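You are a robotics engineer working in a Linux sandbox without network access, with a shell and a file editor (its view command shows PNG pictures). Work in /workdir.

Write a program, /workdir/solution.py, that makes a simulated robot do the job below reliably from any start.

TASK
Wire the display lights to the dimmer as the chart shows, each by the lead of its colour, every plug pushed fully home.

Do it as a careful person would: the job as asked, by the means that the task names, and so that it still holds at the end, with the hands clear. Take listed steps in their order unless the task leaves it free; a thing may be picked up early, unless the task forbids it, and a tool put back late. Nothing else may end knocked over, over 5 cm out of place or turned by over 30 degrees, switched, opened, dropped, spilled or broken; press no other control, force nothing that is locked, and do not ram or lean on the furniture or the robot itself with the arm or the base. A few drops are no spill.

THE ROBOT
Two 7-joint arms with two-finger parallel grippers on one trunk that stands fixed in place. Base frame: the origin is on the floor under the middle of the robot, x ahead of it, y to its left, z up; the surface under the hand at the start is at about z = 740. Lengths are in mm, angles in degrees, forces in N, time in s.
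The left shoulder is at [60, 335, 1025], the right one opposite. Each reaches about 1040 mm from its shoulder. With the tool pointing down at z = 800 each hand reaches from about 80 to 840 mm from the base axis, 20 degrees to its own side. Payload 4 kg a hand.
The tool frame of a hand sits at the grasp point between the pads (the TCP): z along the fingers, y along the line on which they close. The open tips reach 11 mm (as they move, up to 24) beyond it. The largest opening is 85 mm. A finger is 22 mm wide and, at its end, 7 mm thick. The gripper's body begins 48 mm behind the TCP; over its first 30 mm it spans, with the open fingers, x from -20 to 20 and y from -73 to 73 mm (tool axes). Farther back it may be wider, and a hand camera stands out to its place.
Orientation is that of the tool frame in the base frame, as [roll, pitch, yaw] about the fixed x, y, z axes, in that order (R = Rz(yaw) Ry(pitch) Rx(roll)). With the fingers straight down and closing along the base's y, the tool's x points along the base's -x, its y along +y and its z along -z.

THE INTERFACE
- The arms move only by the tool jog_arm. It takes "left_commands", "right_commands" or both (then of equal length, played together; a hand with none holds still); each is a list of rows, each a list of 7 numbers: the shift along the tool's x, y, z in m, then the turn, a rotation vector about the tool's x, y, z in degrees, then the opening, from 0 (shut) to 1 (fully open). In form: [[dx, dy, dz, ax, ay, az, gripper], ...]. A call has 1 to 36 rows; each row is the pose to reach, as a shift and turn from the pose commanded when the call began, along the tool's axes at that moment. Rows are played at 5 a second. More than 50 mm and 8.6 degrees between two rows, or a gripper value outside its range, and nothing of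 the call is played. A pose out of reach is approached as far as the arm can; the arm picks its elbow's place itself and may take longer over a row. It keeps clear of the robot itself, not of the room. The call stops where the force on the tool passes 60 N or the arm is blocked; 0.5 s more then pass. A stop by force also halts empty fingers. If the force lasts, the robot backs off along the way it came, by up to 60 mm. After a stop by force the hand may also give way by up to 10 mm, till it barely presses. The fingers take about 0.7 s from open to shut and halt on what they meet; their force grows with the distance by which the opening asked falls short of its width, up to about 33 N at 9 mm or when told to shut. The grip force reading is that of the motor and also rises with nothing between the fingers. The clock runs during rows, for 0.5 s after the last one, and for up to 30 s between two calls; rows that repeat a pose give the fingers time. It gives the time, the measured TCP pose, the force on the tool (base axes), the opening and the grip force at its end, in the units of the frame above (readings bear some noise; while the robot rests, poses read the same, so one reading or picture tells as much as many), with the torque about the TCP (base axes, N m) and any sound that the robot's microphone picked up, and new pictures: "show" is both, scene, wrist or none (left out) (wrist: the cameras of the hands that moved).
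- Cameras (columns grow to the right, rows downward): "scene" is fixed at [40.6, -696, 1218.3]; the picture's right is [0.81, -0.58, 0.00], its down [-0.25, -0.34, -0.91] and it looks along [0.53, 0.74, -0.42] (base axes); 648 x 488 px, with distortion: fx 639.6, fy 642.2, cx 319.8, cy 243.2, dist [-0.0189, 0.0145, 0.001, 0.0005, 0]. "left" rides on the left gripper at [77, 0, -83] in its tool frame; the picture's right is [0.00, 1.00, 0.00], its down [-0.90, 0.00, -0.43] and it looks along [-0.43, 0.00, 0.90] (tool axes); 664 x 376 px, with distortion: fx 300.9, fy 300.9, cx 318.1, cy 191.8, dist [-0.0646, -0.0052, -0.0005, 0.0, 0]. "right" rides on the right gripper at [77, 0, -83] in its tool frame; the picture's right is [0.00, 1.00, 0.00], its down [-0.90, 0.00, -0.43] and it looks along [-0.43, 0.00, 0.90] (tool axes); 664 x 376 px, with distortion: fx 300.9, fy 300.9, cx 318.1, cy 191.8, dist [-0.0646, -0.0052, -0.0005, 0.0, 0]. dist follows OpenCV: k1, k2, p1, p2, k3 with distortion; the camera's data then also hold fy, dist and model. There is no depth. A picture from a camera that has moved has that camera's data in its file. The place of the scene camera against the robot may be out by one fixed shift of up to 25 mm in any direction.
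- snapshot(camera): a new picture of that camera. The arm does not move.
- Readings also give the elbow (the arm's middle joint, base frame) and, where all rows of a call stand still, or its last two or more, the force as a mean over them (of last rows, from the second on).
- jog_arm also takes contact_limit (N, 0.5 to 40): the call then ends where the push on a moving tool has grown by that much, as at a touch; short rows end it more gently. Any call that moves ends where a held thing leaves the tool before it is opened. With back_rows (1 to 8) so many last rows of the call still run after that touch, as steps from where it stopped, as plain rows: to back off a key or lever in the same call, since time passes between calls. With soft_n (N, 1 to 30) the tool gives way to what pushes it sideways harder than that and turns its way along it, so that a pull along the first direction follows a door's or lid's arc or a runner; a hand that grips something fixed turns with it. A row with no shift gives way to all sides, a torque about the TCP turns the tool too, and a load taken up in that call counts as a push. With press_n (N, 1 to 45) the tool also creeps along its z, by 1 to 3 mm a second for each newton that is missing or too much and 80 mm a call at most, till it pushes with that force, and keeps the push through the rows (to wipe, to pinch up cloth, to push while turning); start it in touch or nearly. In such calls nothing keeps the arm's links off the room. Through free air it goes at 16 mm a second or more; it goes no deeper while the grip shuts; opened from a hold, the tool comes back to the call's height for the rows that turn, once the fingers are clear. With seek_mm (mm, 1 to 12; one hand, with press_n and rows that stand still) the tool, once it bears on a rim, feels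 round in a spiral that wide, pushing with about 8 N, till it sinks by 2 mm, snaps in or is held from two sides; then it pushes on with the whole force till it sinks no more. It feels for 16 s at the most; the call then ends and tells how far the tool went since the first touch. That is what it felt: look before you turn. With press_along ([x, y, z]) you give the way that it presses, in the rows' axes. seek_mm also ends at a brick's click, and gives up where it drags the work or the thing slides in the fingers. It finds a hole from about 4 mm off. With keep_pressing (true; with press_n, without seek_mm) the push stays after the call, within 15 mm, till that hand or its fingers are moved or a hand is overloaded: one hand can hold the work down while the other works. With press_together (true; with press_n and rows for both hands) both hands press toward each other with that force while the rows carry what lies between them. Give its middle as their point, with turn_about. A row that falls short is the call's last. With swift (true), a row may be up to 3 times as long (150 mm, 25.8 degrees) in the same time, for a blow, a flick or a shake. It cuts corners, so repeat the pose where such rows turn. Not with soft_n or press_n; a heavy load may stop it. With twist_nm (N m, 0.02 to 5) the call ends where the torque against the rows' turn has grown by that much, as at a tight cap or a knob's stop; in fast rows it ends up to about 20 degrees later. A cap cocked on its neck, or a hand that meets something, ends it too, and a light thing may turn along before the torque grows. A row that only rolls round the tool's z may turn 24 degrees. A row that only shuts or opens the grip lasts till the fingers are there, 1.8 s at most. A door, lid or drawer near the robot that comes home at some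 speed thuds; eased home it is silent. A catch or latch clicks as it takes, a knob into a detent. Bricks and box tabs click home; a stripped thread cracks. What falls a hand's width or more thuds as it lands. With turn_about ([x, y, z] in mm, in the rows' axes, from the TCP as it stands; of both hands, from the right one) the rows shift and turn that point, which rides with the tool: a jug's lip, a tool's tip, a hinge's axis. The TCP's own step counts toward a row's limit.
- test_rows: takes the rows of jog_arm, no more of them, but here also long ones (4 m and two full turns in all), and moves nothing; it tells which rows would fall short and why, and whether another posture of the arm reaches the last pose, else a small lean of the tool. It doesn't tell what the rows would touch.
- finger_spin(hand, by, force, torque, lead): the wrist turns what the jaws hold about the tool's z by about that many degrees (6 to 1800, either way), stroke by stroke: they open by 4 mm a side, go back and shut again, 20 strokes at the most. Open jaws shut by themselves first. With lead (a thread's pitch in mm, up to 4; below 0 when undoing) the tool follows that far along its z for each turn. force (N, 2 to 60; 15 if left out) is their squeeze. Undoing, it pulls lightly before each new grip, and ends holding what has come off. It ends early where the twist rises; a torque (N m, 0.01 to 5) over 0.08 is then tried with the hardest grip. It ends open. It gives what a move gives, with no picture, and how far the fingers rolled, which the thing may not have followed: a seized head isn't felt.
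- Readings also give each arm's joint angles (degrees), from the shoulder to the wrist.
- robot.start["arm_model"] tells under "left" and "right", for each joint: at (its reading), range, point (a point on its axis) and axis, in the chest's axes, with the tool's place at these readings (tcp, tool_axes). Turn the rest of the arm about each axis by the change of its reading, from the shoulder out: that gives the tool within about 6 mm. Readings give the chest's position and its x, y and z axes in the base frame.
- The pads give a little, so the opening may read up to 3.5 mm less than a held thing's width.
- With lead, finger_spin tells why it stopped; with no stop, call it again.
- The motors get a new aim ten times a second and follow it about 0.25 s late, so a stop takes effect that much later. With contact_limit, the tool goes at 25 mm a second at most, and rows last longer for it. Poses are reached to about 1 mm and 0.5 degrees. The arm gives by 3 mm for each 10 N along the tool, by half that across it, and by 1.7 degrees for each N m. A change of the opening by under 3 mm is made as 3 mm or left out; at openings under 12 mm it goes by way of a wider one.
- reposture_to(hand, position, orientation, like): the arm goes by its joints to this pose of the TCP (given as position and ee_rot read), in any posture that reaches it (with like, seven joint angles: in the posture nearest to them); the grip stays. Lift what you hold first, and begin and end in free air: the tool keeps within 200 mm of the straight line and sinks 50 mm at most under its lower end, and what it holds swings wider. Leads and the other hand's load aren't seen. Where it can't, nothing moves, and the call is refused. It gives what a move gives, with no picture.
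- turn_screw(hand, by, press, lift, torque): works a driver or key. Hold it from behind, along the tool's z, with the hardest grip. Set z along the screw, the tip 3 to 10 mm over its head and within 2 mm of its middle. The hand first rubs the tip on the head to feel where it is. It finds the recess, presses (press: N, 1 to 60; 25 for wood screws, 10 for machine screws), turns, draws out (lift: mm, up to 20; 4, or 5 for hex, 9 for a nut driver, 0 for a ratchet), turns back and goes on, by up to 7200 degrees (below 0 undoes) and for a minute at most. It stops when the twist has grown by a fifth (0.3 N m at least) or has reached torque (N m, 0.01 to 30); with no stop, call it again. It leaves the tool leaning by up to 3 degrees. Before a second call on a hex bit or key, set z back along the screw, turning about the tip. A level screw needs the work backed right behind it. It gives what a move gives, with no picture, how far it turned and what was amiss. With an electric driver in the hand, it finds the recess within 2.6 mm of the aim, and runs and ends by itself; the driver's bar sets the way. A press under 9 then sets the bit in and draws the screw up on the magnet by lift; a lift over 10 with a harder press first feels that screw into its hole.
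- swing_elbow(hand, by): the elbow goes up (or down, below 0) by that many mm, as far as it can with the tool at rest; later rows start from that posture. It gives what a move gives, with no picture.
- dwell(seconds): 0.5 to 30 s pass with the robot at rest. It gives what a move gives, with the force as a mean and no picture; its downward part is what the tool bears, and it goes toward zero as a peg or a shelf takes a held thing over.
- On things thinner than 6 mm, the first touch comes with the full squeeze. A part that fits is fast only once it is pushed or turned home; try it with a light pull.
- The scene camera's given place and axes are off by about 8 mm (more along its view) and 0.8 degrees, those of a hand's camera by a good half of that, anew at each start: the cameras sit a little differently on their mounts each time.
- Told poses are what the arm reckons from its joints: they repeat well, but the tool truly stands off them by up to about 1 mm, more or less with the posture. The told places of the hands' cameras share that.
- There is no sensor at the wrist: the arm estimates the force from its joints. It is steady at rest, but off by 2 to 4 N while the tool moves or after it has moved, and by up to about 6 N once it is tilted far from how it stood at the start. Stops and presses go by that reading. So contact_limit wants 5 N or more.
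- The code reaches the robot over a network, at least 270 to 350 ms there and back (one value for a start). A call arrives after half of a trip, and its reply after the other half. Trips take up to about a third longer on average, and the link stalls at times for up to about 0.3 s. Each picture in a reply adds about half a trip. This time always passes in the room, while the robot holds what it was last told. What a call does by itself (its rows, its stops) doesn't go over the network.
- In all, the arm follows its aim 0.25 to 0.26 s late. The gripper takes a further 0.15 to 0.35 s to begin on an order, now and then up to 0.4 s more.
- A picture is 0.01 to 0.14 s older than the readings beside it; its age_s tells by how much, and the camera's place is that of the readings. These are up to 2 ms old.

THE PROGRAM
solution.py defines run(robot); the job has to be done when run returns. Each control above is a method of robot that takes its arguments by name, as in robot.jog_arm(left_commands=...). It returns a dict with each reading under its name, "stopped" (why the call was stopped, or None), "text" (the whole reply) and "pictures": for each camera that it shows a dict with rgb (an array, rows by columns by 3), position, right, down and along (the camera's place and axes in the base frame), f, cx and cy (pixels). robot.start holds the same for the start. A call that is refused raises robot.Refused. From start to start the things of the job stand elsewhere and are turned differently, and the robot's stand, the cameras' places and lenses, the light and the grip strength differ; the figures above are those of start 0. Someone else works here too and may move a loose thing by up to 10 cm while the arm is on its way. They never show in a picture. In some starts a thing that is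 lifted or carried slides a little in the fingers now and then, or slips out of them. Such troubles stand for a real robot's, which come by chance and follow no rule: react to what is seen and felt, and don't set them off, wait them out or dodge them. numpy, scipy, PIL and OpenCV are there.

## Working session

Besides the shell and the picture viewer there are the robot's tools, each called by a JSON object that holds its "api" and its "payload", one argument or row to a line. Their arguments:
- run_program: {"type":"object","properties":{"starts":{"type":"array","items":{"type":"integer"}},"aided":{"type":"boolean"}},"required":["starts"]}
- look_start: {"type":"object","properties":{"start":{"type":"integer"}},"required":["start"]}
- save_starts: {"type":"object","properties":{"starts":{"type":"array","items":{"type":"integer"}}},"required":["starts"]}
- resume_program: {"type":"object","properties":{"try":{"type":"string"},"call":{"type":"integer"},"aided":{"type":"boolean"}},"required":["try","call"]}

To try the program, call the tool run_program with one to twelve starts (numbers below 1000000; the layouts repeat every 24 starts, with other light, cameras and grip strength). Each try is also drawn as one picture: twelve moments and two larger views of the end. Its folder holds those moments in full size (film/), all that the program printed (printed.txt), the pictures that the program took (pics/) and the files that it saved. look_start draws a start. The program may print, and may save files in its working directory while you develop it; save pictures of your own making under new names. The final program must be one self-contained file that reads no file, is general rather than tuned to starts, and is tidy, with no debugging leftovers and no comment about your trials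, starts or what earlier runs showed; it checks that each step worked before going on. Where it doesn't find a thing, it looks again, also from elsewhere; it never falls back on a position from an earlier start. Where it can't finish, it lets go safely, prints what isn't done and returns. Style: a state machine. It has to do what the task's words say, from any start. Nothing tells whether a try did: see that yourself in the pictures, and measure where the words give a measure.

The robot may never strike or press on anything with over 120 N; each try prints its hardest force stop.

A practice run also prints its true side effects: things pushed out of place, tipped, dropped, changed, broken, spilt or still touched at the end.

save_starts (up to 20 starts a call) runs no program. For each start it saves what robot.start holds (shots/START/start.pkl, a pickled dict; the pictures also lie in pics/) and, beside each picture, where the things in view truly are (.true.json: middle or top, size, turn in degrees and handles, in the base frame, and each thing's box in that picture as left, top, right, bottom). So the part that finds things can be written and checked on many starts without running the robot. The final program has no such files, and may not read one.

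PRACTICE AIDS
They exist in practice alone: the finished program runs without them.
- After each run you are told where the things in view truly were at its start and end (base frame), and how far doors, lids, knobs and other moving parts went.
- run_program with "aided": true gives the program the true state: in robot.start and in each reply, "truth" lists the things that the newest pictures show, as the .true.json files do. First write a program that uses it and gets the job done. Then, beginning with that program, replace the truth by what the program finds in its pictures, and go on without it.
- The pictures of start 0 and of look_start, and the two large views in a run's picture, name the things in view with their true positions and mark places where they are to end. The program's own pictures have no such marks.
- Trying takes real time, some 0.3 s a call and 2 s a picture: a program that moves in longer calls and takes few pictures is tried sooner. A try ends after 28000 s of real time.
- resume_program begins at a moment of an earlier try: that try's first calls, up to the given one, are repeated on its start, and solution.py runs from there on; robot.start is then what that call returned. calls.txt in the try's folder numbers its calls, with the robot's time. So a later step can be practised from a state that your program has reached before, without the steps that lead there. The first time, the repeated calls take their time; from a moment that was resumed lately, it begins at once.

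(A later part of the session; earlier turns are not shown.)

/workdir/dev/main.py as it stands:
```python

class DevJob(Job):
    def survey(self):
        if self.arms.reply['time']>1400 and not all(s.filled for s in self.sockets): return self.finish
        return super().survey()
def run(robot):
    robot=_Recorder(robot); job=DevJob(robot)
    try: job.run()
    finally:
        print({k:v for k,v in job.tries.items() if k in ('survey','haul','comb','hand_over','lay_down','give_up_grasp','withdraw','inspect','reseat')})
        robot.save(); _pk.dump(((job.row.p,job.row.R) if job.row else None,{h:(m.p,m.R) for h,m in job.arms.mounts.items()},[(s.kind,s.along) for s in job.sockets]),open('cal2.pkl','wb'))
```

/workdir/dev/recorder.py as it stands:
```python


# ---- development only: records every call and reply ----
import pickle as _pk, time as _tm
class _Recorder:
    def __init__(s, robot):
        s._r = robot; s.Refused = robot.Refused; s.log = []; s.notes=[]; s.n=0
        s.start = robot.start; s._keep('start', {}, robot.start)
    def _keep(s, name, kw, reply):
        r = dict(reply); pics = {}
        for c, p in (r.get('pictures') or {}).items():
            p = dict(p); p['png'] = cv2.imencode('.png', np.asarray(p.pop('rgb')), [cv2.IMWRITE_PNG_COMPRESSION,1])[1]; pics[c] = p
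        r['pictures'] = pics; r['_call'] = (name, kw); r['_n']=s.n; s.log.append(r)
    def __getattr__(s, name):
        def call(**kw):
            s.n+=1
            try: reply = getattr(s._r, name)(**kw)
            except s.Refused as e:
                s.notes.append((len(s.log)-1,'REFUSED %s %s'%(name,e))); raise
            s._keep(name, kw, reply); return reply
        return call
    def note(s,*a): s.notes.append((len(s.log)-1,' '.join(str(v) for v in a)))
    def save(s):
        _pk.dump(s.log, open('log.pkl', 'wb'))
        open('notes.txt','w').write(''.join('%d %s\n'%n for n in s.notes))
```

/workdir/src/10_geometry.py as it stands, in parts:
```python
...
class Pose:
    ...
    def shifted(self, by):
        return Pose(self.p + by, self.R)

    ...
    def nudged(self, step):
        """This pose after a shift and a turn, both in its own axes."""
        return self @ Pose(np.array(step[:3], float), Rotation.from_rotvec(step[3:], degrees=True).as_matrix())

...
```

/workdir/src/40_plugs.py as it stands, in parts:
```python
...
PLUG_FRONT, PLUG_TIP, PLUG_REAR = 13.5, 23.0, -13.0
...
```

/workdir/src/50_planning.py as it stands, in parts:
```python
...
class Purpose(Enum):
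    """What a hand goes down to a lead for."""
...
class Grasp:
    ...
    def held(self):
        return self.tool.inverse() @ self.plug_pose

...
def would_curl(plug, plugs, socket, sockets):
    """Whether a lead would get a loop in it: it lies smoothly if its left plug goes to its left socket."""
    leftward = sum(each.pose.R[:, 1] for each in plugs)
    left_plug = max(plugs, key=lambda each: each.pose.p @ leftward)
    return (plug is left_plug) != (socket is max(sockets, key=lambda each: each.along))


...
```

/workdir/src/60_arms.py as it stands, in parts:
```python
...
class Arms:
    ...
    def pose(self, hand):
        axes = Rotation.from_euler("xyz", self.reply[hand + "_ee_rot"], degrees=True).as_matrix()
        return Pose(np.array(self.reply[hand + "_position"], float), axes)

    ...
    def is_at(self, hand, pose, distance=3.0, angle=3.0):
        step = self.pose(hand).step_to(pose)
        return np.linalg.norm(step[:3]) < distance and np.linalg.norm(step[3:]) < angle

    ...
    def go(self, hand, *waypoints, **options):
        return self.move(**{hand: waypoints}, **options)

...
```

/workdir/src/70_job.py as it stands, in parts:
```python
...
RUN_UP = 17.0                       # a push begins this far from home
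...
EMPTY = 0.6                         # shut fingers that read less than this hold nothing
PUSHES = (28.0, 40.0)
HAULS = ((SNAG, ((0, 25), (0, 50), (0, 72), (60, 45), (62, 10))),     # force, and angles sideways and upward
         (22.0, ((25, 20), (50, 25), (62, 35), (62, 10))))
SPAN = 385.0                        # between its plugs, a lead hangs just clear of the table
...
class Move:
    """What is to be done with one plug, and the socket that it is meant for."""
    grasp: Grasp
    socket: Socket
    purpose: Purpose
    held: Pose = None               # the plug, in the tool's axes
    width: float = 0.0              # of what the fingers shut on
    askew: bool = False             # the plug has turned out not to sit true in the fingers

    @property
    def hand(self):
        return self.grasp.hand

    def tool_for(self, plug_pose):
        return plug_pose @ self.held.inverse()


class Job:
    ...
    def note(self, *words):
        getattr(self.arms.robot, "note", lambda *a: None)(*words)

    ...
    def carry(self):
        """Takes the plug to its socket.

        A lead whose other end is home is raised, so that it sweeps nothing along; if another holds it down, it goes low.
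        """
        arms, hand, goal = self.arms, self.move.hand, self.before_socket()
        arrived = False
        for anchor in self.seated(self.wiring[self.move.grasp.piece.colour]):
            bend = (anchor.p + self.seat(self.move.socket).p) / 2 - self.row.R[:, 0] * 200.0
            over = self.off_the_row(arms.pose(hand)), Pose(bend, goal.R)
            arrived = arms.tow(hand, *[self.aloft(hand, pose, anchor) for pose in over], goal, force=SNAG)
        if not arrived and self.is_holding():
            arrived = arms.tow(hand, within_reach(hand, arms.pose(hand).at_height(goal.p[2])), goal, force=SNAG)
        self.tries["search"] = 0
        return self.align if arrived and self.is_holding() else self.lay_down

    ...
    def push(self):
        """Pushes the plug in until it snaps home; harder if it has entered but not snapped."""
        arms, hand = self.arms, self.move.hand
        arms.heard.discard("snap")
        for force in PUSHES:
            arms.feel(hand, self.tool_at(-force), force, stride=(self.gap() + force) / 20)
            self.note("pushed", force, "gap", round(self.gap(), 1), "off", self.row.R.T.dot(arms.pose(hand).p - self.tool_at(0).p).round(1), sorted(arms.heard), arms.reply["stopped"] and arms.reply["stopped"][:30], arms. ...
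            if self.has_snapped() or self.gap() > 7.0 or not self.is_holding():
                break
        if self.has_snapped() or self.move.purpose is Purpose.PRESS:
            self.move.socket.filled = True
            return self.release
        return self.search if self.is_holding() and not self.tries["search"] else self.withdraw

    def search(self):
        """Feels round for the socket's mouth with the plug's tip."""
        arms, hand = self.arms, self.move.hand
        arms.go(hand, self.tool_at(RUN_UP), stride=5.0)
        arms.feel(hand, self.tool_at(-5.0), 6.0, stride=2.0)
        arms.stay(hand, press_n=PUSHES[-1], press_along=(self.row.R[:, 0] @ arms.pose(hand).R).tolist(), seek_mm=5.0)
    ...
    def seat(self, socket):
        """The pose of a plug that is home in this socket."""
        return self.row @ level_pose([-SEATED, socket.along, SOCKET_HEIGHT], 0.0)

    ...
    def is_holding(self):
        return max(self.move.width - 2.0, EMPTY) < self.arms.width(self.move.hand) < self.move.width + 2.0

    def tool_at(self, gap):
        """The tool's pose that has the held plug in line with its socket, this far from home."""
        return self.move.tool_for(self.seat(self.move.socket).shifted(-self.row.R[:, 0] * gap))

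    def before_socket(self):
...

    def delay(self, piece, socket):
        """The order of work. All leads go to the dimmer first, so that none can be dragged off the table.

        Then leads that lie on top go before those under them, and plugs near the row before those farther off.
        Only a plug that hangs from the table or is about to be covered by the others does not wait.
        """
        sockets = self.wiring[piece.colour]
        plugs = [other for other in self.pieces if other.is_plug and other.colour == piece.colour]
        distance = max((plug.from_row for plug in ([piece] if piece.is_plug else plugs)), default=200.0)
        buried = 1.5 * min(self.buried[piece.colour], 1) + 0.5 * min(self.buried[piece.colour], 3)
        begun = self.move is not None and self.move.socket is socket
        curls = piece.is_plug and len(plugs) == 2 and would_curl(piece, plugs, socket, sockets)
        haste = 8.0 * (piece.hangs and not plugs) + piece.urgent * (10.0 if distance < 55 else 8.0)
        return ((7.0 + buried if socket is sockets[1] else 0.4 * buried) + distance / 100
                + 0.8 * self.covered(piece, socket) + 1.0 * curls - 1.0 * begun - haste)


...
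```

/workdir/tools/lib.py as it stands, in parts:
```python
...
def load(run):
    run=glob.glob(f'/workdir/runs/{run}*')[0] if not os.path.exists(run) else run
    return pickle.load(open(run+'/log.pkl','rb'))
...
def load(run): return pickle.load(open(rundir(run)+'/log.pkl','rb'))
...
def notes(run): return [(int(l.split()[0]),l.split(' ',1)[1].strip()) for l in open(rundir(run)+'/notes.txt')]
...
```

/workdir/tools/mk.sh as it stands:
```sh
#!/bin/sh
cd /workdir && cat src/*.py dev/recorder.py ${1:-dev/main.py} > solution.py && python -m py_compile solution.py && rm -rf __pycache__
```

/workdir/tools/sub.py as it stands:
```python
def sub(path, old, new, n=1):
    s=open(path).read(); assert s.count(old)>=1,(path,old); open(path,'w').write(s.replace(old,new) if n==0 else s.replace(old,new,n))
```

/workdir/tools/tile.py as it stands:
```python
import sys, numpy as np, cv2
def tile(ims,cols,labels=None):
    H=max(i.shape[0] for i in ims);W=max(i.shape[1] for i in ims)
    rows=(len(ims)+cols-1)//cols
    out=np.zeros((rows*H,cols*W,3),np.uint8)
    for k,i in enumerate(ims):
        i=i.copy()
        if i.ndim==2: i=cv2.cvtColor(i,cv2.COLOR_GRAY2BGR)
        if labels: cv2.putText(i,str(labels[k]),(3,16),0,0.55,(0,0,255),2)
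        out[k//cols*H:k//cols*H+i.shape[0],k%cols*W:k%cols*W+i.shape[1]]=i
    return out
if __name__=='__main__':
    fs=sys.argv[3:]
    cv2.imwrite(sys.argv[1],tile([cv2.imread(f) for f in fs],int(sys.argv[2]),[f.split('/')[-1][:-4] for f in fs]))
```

```bash
cd /workdir && cat > /tmp/e1.py <<'EOF'
exec(open('/workdir/tools/sub.py').read())
J='/workdir/src/70_job.py'
sub(J,'''PUSHES = (28.0, 40.0)
''','''PUSHES = (28.0, 40.0)
SAGS = (0.0, 12.0, 4.0)             # a held plug is taken to point down by this much: in the pushes, and in the search
''')
sub(J,'''    askew: bool = False             # the plug has turned out not to sit true in the fingers

''','''    askew: bool = False             # the plug has turned out not to sit true in the fingers
    misses: int = 0                 # pushes that have not got it home

''')
sub(J,'''        self.tries["search"] = 0
        return self.align''','''        return self.align''')
sub(J,'''        return self.search if self.is_holding() and not self.tries["search"] else self.withdraw

    def search(self):
        """Feels round for the socket's mouth with the plug's tip."""
        arms, hand = self.arms, self.move.hand
        arms.go(hand, self.tool_at(RUN_UP), stride=5.0)
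        arms.feel''','''        return self.realign if self.is_holding() else self.withdraw

    def realign(self):
        """Backs off and tilts the hand for the next try: a twisted cord tips its plug nose down."""
        arms, move = self.arms, self.move
        arms.go(move.hand, self.tool_at(RUN_UP + 1), stride=5.0)
        move.misses += 1
        arms.go(move.hand, self.tool_at(RUN_UP), stride=5.0)
        if not (self.is_holding() and arms.is_at(move.hand, self.tool_at(RUN_UP))):
            return self.withdraw
        return self.push if move.misses < len(SAGS) - 1 else self.search

    def search(self):
        """Feels round for the socket's mouth with the plug's tip."""
        arms, hand = self.arms, self.move.hand
        arms.feel''')
sub(J,'''        return self.move.tool_for(self.seat(self.move.socket).shifted(-self.row.R[:, 0] * gap))
''','''        nose = self.seat(self.move.socket).nudged([PLUG_FRONT - gap, 0, 0, 0, -SAGS[self.move.misses], 0])
        return self.move.tool_for(nose.nudged([-PLUG_FRONT, 0, 0, 0, 0, 0]))
''')
sub(J,'''        begun = self.move is not None and self.move.socket is socket
        curls = piece.is_plug and len(plugs) == 2 and would_curl(piece, plugs, socket, sockets)
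        haste = 8.0 * (piece.hangs and not plugs) + piece.urgent * (10.0 if distance < 55 else 8.0)
''','''        begun = self.move is not None and self.move.socket is socket
        haste = 8.0 * (piece.hangs and not plugs) + piece.urgent * (10.0 if distance < 55 else 8.0)
        curls = piece.is_plug and len(plugs) == 2 and would_curl(piece, plugs, socket, sockets)
        if begun and self.is_just_laid(piece):
            haste, curls = 1.5 + 10.0 * self.move.grasp.piece.urgent, False
''')
sub(J,'''    def delay(self, piece, socket):''','''    def is_just_laid(self, piece):
        """Whether this is the plug that the last move has laid ready."""
        return (self.move.purpose is Purpose.LAY and piece.is_plug
                and any(np.linalg.norm(piece.pose.p - place.p) < 45 for place in self.used_places[-1:]))

    def delay(self, piece, socket):''')
EOF
python /tmp/e1.py && cat > dev/t_sag.py <<'EOF'


class DevJob(Job):
    FAKE=[16,10,20,-9,13,7]
    def survey(self):
        if self.arms.reply['time']>330 or self.tries['fake']>=4: return self.finish
        return super().survey()
    def grip(self):
        nxt=super().grip()
        if self.move.purpose is Purpose.INSERT and nxt==self.lift:
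            k=int(abs(self.row.p[0]))+self.tries['fake']; self.tries['fake']+=1
            a=self.FAKE[k%len(self.FAKE)]
            self.true_held=self.move.held
            self.move.held=self.move.held.nudged([13.5,0,-6,0,-a,0]).nudged([-13.5,0,6,0,0,0])
            self.note('FAKE',a)
        return nxt
    def lay_down(self):
        if self.move.purpose is Purpose.INSERT: self.move.held=self.true_held
        return super().lay_down()
def run(robot):
    robot=_Recorder(robot); job=DevJob(robot)
    try: job.run()
    finally:
        for k,t in robot.notes:
            if t.split()[0] in ('FAKE','pushed','sought'): print(k,t[:75])
        robot.save(); _pk.dump(((job.row.p,job.row.R) if job.row else None,{h:(m.p,m.R) for h,m in job.arms.mounts.items()},[(s.kind,s.along) for s in job.sockets]),open('cal2.pkl','wb'))
EOF
tools/mk.sh dev/t_sag.py && echo ok
```

```text
ok
```

{"api": "run_program", "payload": {
  "starts": [2,5,7,10,12,14],
  "aided": true
}}

```text
start 2: the program ran to its end; ended at 309 s after 99 calls; force stops 0; side effects: none; picture: runs/020_start2/film.png
truly, at the start (base frame, mm): red lead middle [299.0, 303.0, 742.0]; red plug middle [324.0, 161.0, 746.0], turned -159.0 degrees; red plug middle [373.0, 179.0, 746.0], turned -159.0 degrees; blue lead middle [456.0, -70.0, 743.0]; blue plug middle [416.0, 69.0, 746.0], turned 6.0 degrees; blue plug middle [468.0, 74.0, 746.0], turned 6.0 degrees; yellow lead middle [526.0, 368.0, 743.0]; yellow plug middle [479.0, 231.0, 746.0], turned 171.0 degrees; yellow plug middle [530.0, 223.0, 746.0], turned 171.0 degrees; black lead middle [420.0, -225.0, 743.0]; black plug middle [348.0, -100.0, 746.0], turned 19.0 degrees; black plug middle [397.0, -83.0, 746.0],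 turned 19.0 degrees; wiring chart middle [789.0, 167.0, 873.0], turned -87.0 degrees
truly, at the end (base frame, mm): red lead middle [398.0, 227.0, 747.0]; red plug middle [319.0, 145.0, 746.0], turned -153.0 degrees; red plug middle [546.0, 110.0, 770.0], turned -90.0 degrees; blue lead middle [450.0, -41.0, 746.0]; blue plug middle [415.0, 74.0, 746.0], turned -16.0 degrees; blue plug middle [546.0, 70.0, 769.0], turned -90.0 degrees; yellow lead middle [400.0, 105.0, 748.0]; yellow plug middle [546.0, 30.0, 770.0], turned -91.0 degrees; yellow plug middle [523.0, 218.0, 746.0], turned -69.0 degrees; black lead middle [382.0, -92.0, 748.0]; black plug middle [546.0, -10.0, 770.0], turned -90.0 degrees; black plug middle [398.0, -82.0, 746.0], turned 19.0 degrees
Not done: the red lead is not plugged into its light.
Not done: the blue lead is not plugged into its light.
Not done: the yellow lead is not plugged into its light.
Not done: the black lead is not plugged into its light.
28 FAKE 10
33 pushed 28.0 gap 7.7 off [-7.7 -0.1  2.2] [] stopped in row 13 (left hand): 
36 pushed 28.0 gap 1.1 off [-1.1  0.  -0.2] ['snap'] stopped in row 15 (left h
44 FAKE 20
49 pushed 28.0 gap 10.3 off [-10.3  -2.1  -0.9] [] stopped in row 12 (left han
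52 pushed 28.0 gap 7.0 off [-7.  -0.2  1.3] [] stopped in row 13 (left hand): 
53 pushed 40.0 gap 2.0 off [-2.  -0.3 -1.1] ['snap'] stopped in row 15 (left h
66 FAKE -9
71 pushed 28.0 gap 5.5 off [-5.5  0.4 -0.3] [] stopped in row 13 (left hand): 
72 pushed 40.0 gap 3.4 off [-3.4  0.1  0.1] [] stopped in row 12 (left hand): 
75 pushed 28.0 gap 7.2 off [-7.2  0.5 -2.2] [] stopped in row 13 (left hand): 
79 sought gap -3.1 off [3.1 0.  4.8] ['snap'] stopped in row 4 (left hand): it
87 FAKE 13
92 pushed 28.0 gap 7.0 off [-7.  -0.1  2.9] [] stopped in row 13 (right hand) 
93 pushed 40.0 gap 5.6 off [-5.6  0.   3.6] [] stopped in row 13 (right hand) 
96 pushed 28.0 gap 1.1 off [-1.1  0.   0.2] ['snap'] stopped in row 16 (right

start 5: the program ran to its end; ended at 370 s after 103 calls; force stops 0; side effects: none; picture: runs/020_start5/film.png
truly, at the start (base frame, mm): red lead middle [378.0, 291.0, 743.0]; red plug middle [365.0, 146.0, 746.0], turned -175.0 degrees; red plug middle [417.0, 151.0, 746.0], turned -175.0 degrees; blue lead middle [491.0, -174.0, 743.0]; blue plug middle [464.0, -31.0, 746.0], turned 1.0 degrees; blue plug middle [516.0, -33.0, 746.0], turned 1.0 degrees; yellow lead middle [523.0, 201.0, 743.0]; yellow plug middle [443.0, 81.0, 746.0], turned 157.0 degrees; yellow plug middle [491.0, 60.0, 746.0], turned 157.0 degrees; black lead middle [532.0, -259.0, 743.0]; black plug middle [501.0, -117.0, 746.0], turned 0.0 degrees; black plug middle [553.0, -117.0, 746.0], turned 2.0 degrees; wiring chart middle [874.0, -55.0, 873.0], turned -84.0 degrees
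truly, at the end (base frame, mm): red lead middle [378.0, 291.0, 743.0]; red plug middle [365.0, 146.0, 746.0], turned -175.0 degrees; red plug middle [417.0, 151.0, 746.0], turned -175.0 degrees; blue lead middle [465.0, 8.0, 744.0]; blue plug middle [425.0, 89.0, 746.0], turned -20.0 degrees; blue plug middle [434.0, 172.0, 748.0], turned -2.0 degrees; yellow lead middle [522.0, 151.0, 747.0]; yellow plug middle [401.0, 75.0, 746.0], turned 150.0 degrees; yellow plug middle [595.0, 30.0, 771.0], turned -91.0 degrees; black lead middle [467.0, 127.0, 757.0]; black plug middle [493.0, 325.0, 747.0], turned 134.0 degrees; black plug middle [596.0, -10.0, 770.0], turned -91.0 degrees
Not done: the red lead is not plugged into the dimmer.
Not done: the red lead is not plugged into its light.
Not done: the blue lead is not plugged into the dimmer.
Not done: the blue lead is not plugged into its light.
Not done: the yellow lead is not plugged into its light.
Not done: the black lead is not plugged into its light.
28 FAKE -9
33 pushed 28.0 gap 5.6 off [-5.6  0.6 -0.7] [] stopped in row 13 (left hand): 
35 pushed 40.0 gap -7.8 off [ 7.8  0.5 -7.7] [] None [-6.0, 2.1, 3.7]
38 pushed 28.0 gap -6.9 off [ 6.9 -0.3 -0.3] [] stopped in row 20 (left hand):
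39 pushed 40.0 gap -7.2 off [ 7.2  0.1 -0.3] [] stopped in row 15 (left hand):
43 sought gap -7.9 off [ 7.9 -5.3 13.4] [] None [-9.8, 5.9, 1.2]
58 FAKE 13
63 pushed 28.0 gap 9.4 off [-9.4  0.   1.8] [] stopped in row 12 (left hand): 
66 pushed 28.0 gap 2.0 off [-2.   0.4  0.5] ['snap'] stopped in row 15 (left h
74 FAKE 7
79 pushed 28.0 gap 5.4 off [-5.4  0.5  1.3] [] stopped in row 13 (left hand): 
80 pushed 40.0 gap -0.5 off [ 0.5  0.3 -0.7] ['snap'] stopped in row 19 (left 
88 FAKE 16

start 7: the program ran to its end; ended at 360 s after 107 calls; force stops 0; side effects: none; picture: runs/020_start7/film.png
truly, at the start (base frame, mm): red lead middle [434.0, 156.0, 740.0]; red plug middle [497.0, 26.0, 746.0], turned -144.0 degrees; red plug middle [539.0, 56.0, 746.0], turned -144.0 degrees; blue lead middle [555.0, -249.0, 743.0]; blue plug middle [598.0, -112.0, 746.0], turned -28.0 degrees; blue plug middle [644.0, -136.0, 746.0], turned -28.0 degrees; yellow lead middle [628.0, 266.0, 743.0]; yellow plug middle [597.0, 124.0, 746.0], turned 178.0 degrees; yellow plug middle [649.0, 123.0, 746.0], turned 178.0 degrees; black lead middle [629.0, -171.0, 744.0]; black plug middle [570.0, -43.0, 746.0], turned 15.0 degrees; black plug middle [620.0, -29.0, 746.0], turned 15.0 degrees
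truly, at the end (base frame, mm): red lead middle [433.0, 157.0, 740.0]; red plug middle [497.0, 26.0, 746.0], turned -143.0 degrees; red plug middle [536.0, 58.0, 746.0], turned -146.0 degrees; blue lead middle [552.0, -257.0, 743.0]; blue plug middle [591.0, -127.0, 746.0], turned -29.0 degrees; blue plug middle [644.0, -136.0, 746.0], turned -28.0 degrees; yellow lead middle [518.0, -99.0, 751.0]; yellow plug middle [592.0, -223.0, 752.0], turned -28.0 degrees; yellow plug middle [601.0, 34.0, 749.0], turned 159.0 degrees; black lead middle [569.0, -160.0, 748.0]; black plug middle [571.0, -43.0, 746.0], turned -17.0 degrees; black plug middle [696.0, -60.0, 769.0], turned -89.0 degrees
Not done: the red lead is not plugged into the dimmer.
Not done: the red lead is not plugged into its light.
Not done: the blue lead is not plugged into the dimmer.
Not done: the blue lead is not plugged into its light.
Not done: the yellow lead is not plugged into the dimmer.
Not done: the yellow lead is not plugged into its light.
Not done: the black lead is not plugged into its light.
28 FAKE 10
34 pushed 28.0 gap 45.4 off [-45.4  -1.2  -0.1] [] None [-0.8, -0.9, 0.4]
37 pushed 28.0 gap 0.7 off [-0.7  0.3  0.4] ['snap'] stopped in row 15 (right 
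45 FAKE 20
64 FAKE -9
69 pushed 28.0 gap 5.1 off [-5.1 -0.  -0.3] [] stopped in row 14 (right hand) 
70 pushed 40.0 gap 3.7 off [-3.7 -0.  -1.6] [] stopped in row 11 (right hand) 
73 pushed 28.0 gap 4.4 off [-4.4 -0.1 -3.5] [] stopped in row 15 (right hand) 
74 pushed 40.0 gap -2.6 off [ 2.6  0.6 -9.7] [] stopped in row 15 (right hand)
78 sought gap -10.2 off [ 10.2  -0.1 -10.7] [] stopped in row 4 (right hand): 
93 FAKE 13

start 10: the program ran to its end; ended at 347 s after 105 calls; force stops 0; side effects: none; picture: runs/020_start10/film.png
truly, at the start (base frame, mm): red lead middle [501.0, 102.0, 743.0]; red plug middle [415.0, -14.0, 746.0], turned 155.0 degrees; red plug middle [462.0, -37.0, 746.0], turned 154.0 degrees; blue lead middle [500.0, -395.0, 743.0]; blue plug middle [485.0, -251.0, 746.0], turned -4.0 degrees; blue plug middle [537.0, -255.0, 746.0], turned -4.0 degrees; yellow lead middle [465.0, 150.0, 744.0]; yellow plug middle [524.0, 17.0, 746.0], turned -148.0 degrees; yellow plug middle [565.0, 47.0, 746.0], turned -143.0 degrees; black lead middle [383.0, -334.0, 743.0]; black plug middle [351.0, -193.0, 746.0], turned 3.0 degrees; black plug middle [403.0, -191.0, 746.0], turned 3.0 degrees
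truly, at the end (base frame, mm): red lead middle [499.0, 71.0, 747.0]; red plug middle [375.0, -19.0, 746.0], turned 146.0 degrees; red plug middle [596.0, -40.0, 770.0], turned -90.0 degrees; blue lead middle [479.0, -191.0, 748.0]; blue plug middle [510.0, -126.0, 746.0], turned -72.0 degrees; blue plug middle [596.0, -80.0, 771.0], turned -90.0 degrees; yellow lead middle [452.0, -39.0, 748.0]; yellow plug middle [490.0, -107.0, 747.0], turned -101.0 degrees; yellow plug middle [596.0, -120.0, 770.0], turned -91.0 degrees; black lead middle [382.0, -334.0, 743.0]; black plug middle [351.0, -193.0, 746.0], turned 3.0 degrees; black plug middle [402.0, -191.0, 746.0], turned -1.0 degrees
Not done: the red lead is not plugged into its light.
Not done: the blue lead is not plugged into its light.
Not done: the yellow lead is not plugged into its light.
Not done: the black lead is not plugged into the dimmer.
Not done: the black lead is not plugged into its light.
28 FAKE -9
33 pushed 28.0 gap 5.1 off [-5.1  0.4 -1.1] [] stopped in row 13 (left hand): 
35 pushed 40.0 gap -8.5 off [ 8.5  0.5 -6.5] [] None [-3.5, 3.3, 2.9]
38 pushed 28.0 gap -7.3 off [ 7.3 -0.8 -0.4] [] stopped in row 20 (left hand):
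39 pushed 40.0 gap -7.8 off [ 7.8 -0.8  0. ] [] stopped in row 17 (left hand):
43 sought gap -8.5 off [ 8.5 -4.6  6.3] [] None [-6.3, 4.9, -0.2]
59 FAKE 13
64 pushed 28.0 gap 9.6 off [-9.6  0.5  1. ] [] stopped in row 12 (right hand) 
67 pushed 28.0 gap 1.5 off [-1.5 -0.6 -1.4] ['snap'] stopped in row 15 (right 
75 FAKE 7
80 pushed 28.0 gap 2.6 off [-2.6  0.1  0.4] [] stopped in row 15 (right hand) 
81 pushed 40.0 gap -0.2 off [ 0.2  0.2 -0.7] ['snap'] stopped in row 13 (right
94 FAKE 16
99 pushed 28.0 gap 8.7 off [-8.7 -1.7 -0.4] [] stopped in row 12 (left hand): 
102 pushed 28.0 gap 0.7 off [-0.7  0.7 -1.6] ['snap'] stopped in row 16 (left h

start 12: the program ran to its end; ended at 321 s after 101 calls; force stops 0; side effects: none; picture: runs/020_start12/film.png
truly, at the start (base frame, mm): red lead middle [508.0, 245.0, 743.0]; red plug middle [477.0, 131.0, 746.0], turned 141.0 degrees; red plug middle [518.0, 99.0, 746.0], turned 141.0 degrees; blue lead middle [483.0, -206.0, 744.0]; blue plug middle [537.0, -76.0, 746.0], turned -35.0 degrees; blue plug middle [585.0, -99.0, 746.0], turned -32.0 degrees; yellow lead middle [612.0, 343.0, 743.0]; yellow plug middle [537.0, 231.0, 746.0], turned 140.0 degrees; yellow plug middle [577.0, 198.0, 746.0], turned 140.0 degrees; black lead middle [406.0, -199.0, 743.0]; black plug middle [421.0, -55.0, 746.0], turned -14.0 degrees; black plug middle [470.0, -70.0, 746.0], turned -22.0 degrees
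truly, at the end (base frame, mm): red lead middle [486.0, 147.0, 746.0]; red plug middle [521.0, 43.0, 746.0], turned 175.0 degrees; red plug middle [646.0, 110.0, 769.0], turned -90.0 degrees; blue lead middle [504.0, 15.0, 762.0]; blue plug middle [602.0, -94.0, 752.0], turned -121.0 degrees; blue plug middle [646.0, 69.0, 769.0], turned -90.0 degrees; yellow lead middle [589.0, 153.0, 748.0]; yellow plug middle [463.0, 215.0, 746.0], turned 99.0 degrees; yellow plug middle [646.0, 29.0, 771.0], turned -90.0 degrees; black lead middle [466.0, -163.0, 743.0]; black plug middle [420.0, -50.0, 746.0], turned -23.0 degrees; black plug middle [540.0, -11.0, 746.0], turned -39.0 degrees
Not done: the red lead is not plugged into its light.
Not done: the blue lead is not plugged into its light.
Not done: the yellow lead is not plugged into its light.
Not done: the black lead is not plugged into the dimmer.
Not done: the black lead is not plugged into its light.
28 FAKE 7
33 pushed 28.0 gap 6.2 off [-6.2  0.2  1.2] [] stopped in row 13 (left hand): 
34 pushed 40.0 gap 3.1 off [-3.1 -0.   1.6] [] stopped in row 20 (left hand): 
37 pushed 28.0 gap 3.6 off [-3.6  0.2 -0.9] [] stopped in row 14 (left hand): 
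38 pushed 40.0 gap -0.2 off [ 0.2 -0.2 -0. ] ['snap'] stopped in row 15 (left 
47 FAKE 16
53 pushed 28.0 gap 42.3 off [-42.3   0.5   1.4] [] None [0.0, -1.4, -0.4]
56 pushed 28.0 gap 5.1 off [-5.1  0.1  0.9] [] stopped in row 13 (left hand): 
57 pushed 40.0 gap -0.7 off [ 0.7 -0.5  0.1] ['snap'] stopped in row 22 (left 
65 FAKE 10
70 pushed 28.0 gap 4.9 off [-4.9  0.1  1.9] [] stopped in row 12 (left hand): 
71 pushed 40.0 gap 2.6 off [-2.6  0.1  3.4] [] stopped in row 21 (left hand): 
74 pushed 28.0 gap 0.1 off [-0.1  0.1  0.1] ['snap'] stopped in row 16 (left h
87 FAKE 20

start 14: the program ran to its end; ended at 372 s after 108 calls; force stops 0; side effects: none; picture: runs/020_start14/film.png
truly, at the start (base frame, mm): red lead middle [507.0, 126.0, 743.0]; red plug middle [508.0, -18.0, 746.0], turned -169.0 degrees; red plug middle [559.0, -9.0, 746.0], turned -169.0 degrees; blue lead middle [586.0, -217.0, 743.0]; blue plug middle [525.0, -85.0, 746.0], turned 12.0 degrees; blue plug middle [575.0, -75.0, 746.0], turned 12.0 degrees; yellow lead middle [585.0, 200.0, 743.0]; yellow plug middle [567.0, 57.0, 746.0], turned -177.0 degrees; yellow plug middle [619.0, 60.0, 746.0], turned -177.0 degrees; black lead middle [499.0, -404.0, 743.0]; black plug middle [503.0, -259.0, 746.0], turned -12.0 degrees; black plug middle [554.0, -270.0, 746.0], turned -12.0 degrees
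truly, at the end (base frame, mm): red lead middle [504.0, 126.0, 743.0]; red plug middle [508.0, -18.0, 746.0], turned -169.0 degrees; red plug middle [557.0, -9.0, 746.0], turned -161.0 degrees; blue lead middle [586.0, -217.0, 743.0]; blue plug middle [525.0, -85.0, 746.0], turned 12.0 degrees; blue plug middle [575.0, -75.0, 746.0], turned 12.0 degrees; yellow lead middle [591.0, -25.0, 752.0]; yellow plug middle [696.0, -71.0, 770.0], turned -90.0 degrees; yellow plug middle [528.0, -168.0, 748.0], turned 178.0 degrees; black lead middle [417.0, -126.0, 639.0]; black plug middle [530.0, -247.0, 746.0], turned -179.0 degrees
Not done: the red lead is not plugged into the dimmer.
Not done: the red lead is not plugged into its light.
Not done: the blue lead is not plugged into the dimmer.
Not done: the blue lead is not plugged into its light.
Not done: the yellow lead is not plugged into its light.
Not done: the black lead is not plugged into the dimmer.
Not done: the black lead is not plugged into its light.
28 FAKE 16
47 FAKE 10
53 pushed 28.0 gap 60.2 off [-60.2   3.9   0.3] [] None [-0.8, 0.0, -0.5]
56 pushed 28.0 gap 4.9 off [-4.9 -0.3  1.2] ['snap'] stopped in row 13 (left h
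64 FAKE 20
84 FAKE -9
89 pushed 28.0 gap 3.4 off [-3.4  0.6 -2.9] [] stopped in row 15 (right hand) 
90 pushed 40.0 gap 1.6 off [-1.6  0.5 -1.7] [] stopped in row 15 (right hand) 
93 pushed 28.0 gap 3.4 off [-3.4  0.7 -4.8] [] stopped in row 15 (right hand) 
94 pushed 40.0 gap 0.4 off [-0.4  0.8 -8.7] [] stopped in row 14 (right hand) 
98 sought gap 2.6 off [-2.6 -2.8  5.4] [] None [-10.7, 4.2, -1.9]
```

```bash
cd /workdir && python - <<'EOF'
exec(open('/workdir/tools/lib.py').read())
for run,a,b in (('020_start7',31,35),('020_start7',45,52),('020_start14',28,35),('020_start14',50,54),('020_start5',88,94),('020_start12',87,93)):
    L=load(run); N=notes(run)
    print('==',run)
    hand=[t.split()[1] for k,t in N if t.startswith('move') and k<=a][-1]
    for k in range(a,b+1):
        r=L[k]; kw=r['_call'][1]
        print(k,len(kw.get(hand+'_commands',[])),kw.get('contact_limit'),r[hand+'_position'],r[hand+'_ee_rot'],r[hand+'_force'],r[hand+'_gripper_width'],(r['stopped'] or '')[:70],[t[6:] for kk,t in N if kk==k and t.startswith('STATE')])
EOF
```

```text
== 020_start7
31 7 None [678.3, -59.3, 793.1] [179.9, -9.8, 179.9] [-0.7, -1.6, -1.1] 12.0  []
32 2 None [680.0, -59.8, 792.8] [180.0, -10.3, -179.6] [-1.1, -0.5, -0.3] 12.0  ['push']
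33 22 28.0 [687.7, -60.1, 793.3] [179.8, -9.7, -179.5] [-3.8, -1.1, 2.0] 12.0  []
34 2 None [651.1, -60.8, 792.6] [179.8, -9.8, -179.6] [-0.8, -0.9, 0.4] 12.0  ['realign']
35 7 None [678.7, -59.9, 793.8] [179.8, -9.8, 179.9] [-0.4, -0.5, -1.0] 12.0  []
== 020_start7
45 4 None [649.8, 132.7, 767.5] [-180.0, 10.0, 87.8] [-0.8, 1.4, 2.3] 15.9  ['lift']
46 4 14.0 [599.2, 148.2, 846.3] [-180.0, 10.0, 87.8] [0.2, 1.2, -0.5] 15.9  ['carry']
47 17 14.0 [599.6, -20.5, 852.0] [-179.7, -9.8, -179.9] [2.1, 3.3, -1.0] 15.9  ['align']
48 7 None [646.2, -18.6, 812.9] [180.0, -10.1, -180.0] [-0.4, 0.6, 0.2] 15.9  []
49 2 None [648.2, -18.6, 811.0] [-179.9, -9.8, 179.9] [0.0, -0.1, -0.2] 15.9  ['withdraw']
50 8 None [618.2, -18.3, 811.5] [-179.9, -9.9, -180.0] [-0.4, 0.7, -1.4] 15.9  []
51 2 14.0 [599.5, -20.0, 851.7] [-179.9, -9.8, -180.0] [1.1, 1.6, -0.5] 15.9  ['lay_down']
52 17 14.0 [591.0, 7.7, 802.6] [-179.9, 10.0, 80.4] [1.0, -0.4, 1.9] 15.9  []
== 020_start14
28 4 None [617.3, 64.9, 765.9] [180.0, -0.4, 93.3] [-2.0, -0.8, -1.0] 16.0  ['lift']
29 4 14.0 [599.6, 80.9, 845.1] [180.0, -0.4, 93.3] [-2.0, -0.5, -1.9] 16.0  ['carry']
30 16 14.0 [598.5, -70.7, 848.0] [-179.7, -16.3, 179.4] [-2.5, 1.4, -3.5] 16.0  ['align']
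31 7 None [660.3, -70.3, 802.4] [179.9, -15.6, -179.6] [-0.2, 0.6, -3.1] 16.0  []
32 2 None [661.6, -71.1, 801.4] [179.8, -15.4, -179.6] [0.6, 0.9, -3.2] 16.0  ['withdraw']
33 7 None [631.3, -71.1, 801.6] [179.8, -15.6, -179.6] [-1.9, 0.7, -4.1] 16.0  []
34 3 14.0 [599.1, -69.7, 848.4] [180.0, -15.9, 179.9] [1.1, 0.4, -2.3] 16.0  ['lay_down']
35 16 14.0 [509.8, -186.8, 800.7] [-179.9, -0.1, 79.9] [-0.1, 1.4, -1.3] 16.0  []
== 020_start14
50 7 None [673.5, -69.4, 797.6] [-179.8, 0.2, 179.9] [-1.2, 0.7, 0.4] 16.0  []
51 2 None [673.4, -69.3, 798.5] [-179.8, 0.2, 179.9] [-1.8, 0.3, -1.1] 16.0  ['push']
52 22 28.0 [676.1, -68.6, 798.4] [-179.6, 0.5, -179.8] [-1.0, 0.0, -0.5] 16.0  []
53 2 None [632.1, -66.4, 798.3] [-179.6, 0.4, -179.8] [-0.8, 0.0, -0.5] 16.0  ['realign']
54 10 None [673.1, -70.0, 797.7] [180.0, 0.3, -179.8] [-0.7, -0.1, -0.7] 16.0  []
== 020_start5
88 4 None [519.3, -58.3, 768.5] [-179.7, -0.3, -120.8] [0.8, -0.5, 1.4] 12.1  ['lift']
89 4 14.0 [499.6, -72.0, 847.3] [-179.7, -0.3, -120.8] [-0.1, -1.6, 0.3] 12.1  ['carry']
90 22 14.0 [470.0, 196.0, 916.0] [179.6, -16.3, -179.9] [-1.2, -0.1, 0.6] 12.1  []
91 3 14.0 [500.1, 229.4, 851.7] [-180.0, -15.9, 179.9] [-0.6, -0.6, -1.1] 12.1  ['align']
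92 7 None [577.1, 229.9, 796.5] [-179.9, -14.0, 179.9] [-13.5, 0.8, 5.0] 12.1  []
93 2 None [576.8, 229.4, 796.9] [-179.7, -14.3, -179.9] [-30.0, 3.9, 8.0] 12.1  ['withdraw']
94 8 None [558.0, 230.7, 797.1] [180.0, -17.8, -179.9] [0.5, -0.7, -2.0] 12.1  []
== 020_start12
87 4 None [469.7, -71.6, 766.4] [-179.9, 0.1, -107.7] [-0.5, -0.2, 1.2] 12.0  ['lift']
88 4 14.0 [464.9, -86.2, 845.5] [-180.0, 0.1, -107.7] [-0.8, -1.1, -0.7] 12.0  ['carry']
89 14 14.0 [550.5, -10.5, 848.1] [180.0, -20.0, 179.7] [0.9, -2.1, -0.7] 12.0  ['align']
90 7 None [603.0, -9.9, 807.6] [-179.9, -19.9, -179.8] [0.0, -1.8, 0.3] 12.0  []
91 2 None [604.4, -9.0, 806.7] [-179.7, -19.8, -179.7] [-0.3, -1.3, 0.5] 12.0  ['withdraw']
92 8 None [574.2, -8.9, 807.1] [-179.7, -19.7, -179.7] [-0.5, -0.8, -1.0] 12.0  []
93 3 14.0 [550.4, -10.5, 849.3] [180.0, -20.1, 179.8] [0.2, -1.5, -1.2] 12.0  ['lay_down']
```

```bash
cd /workdir && cp -r src old/src_021 && tools/mk.sh
```

```text
(no output)
```

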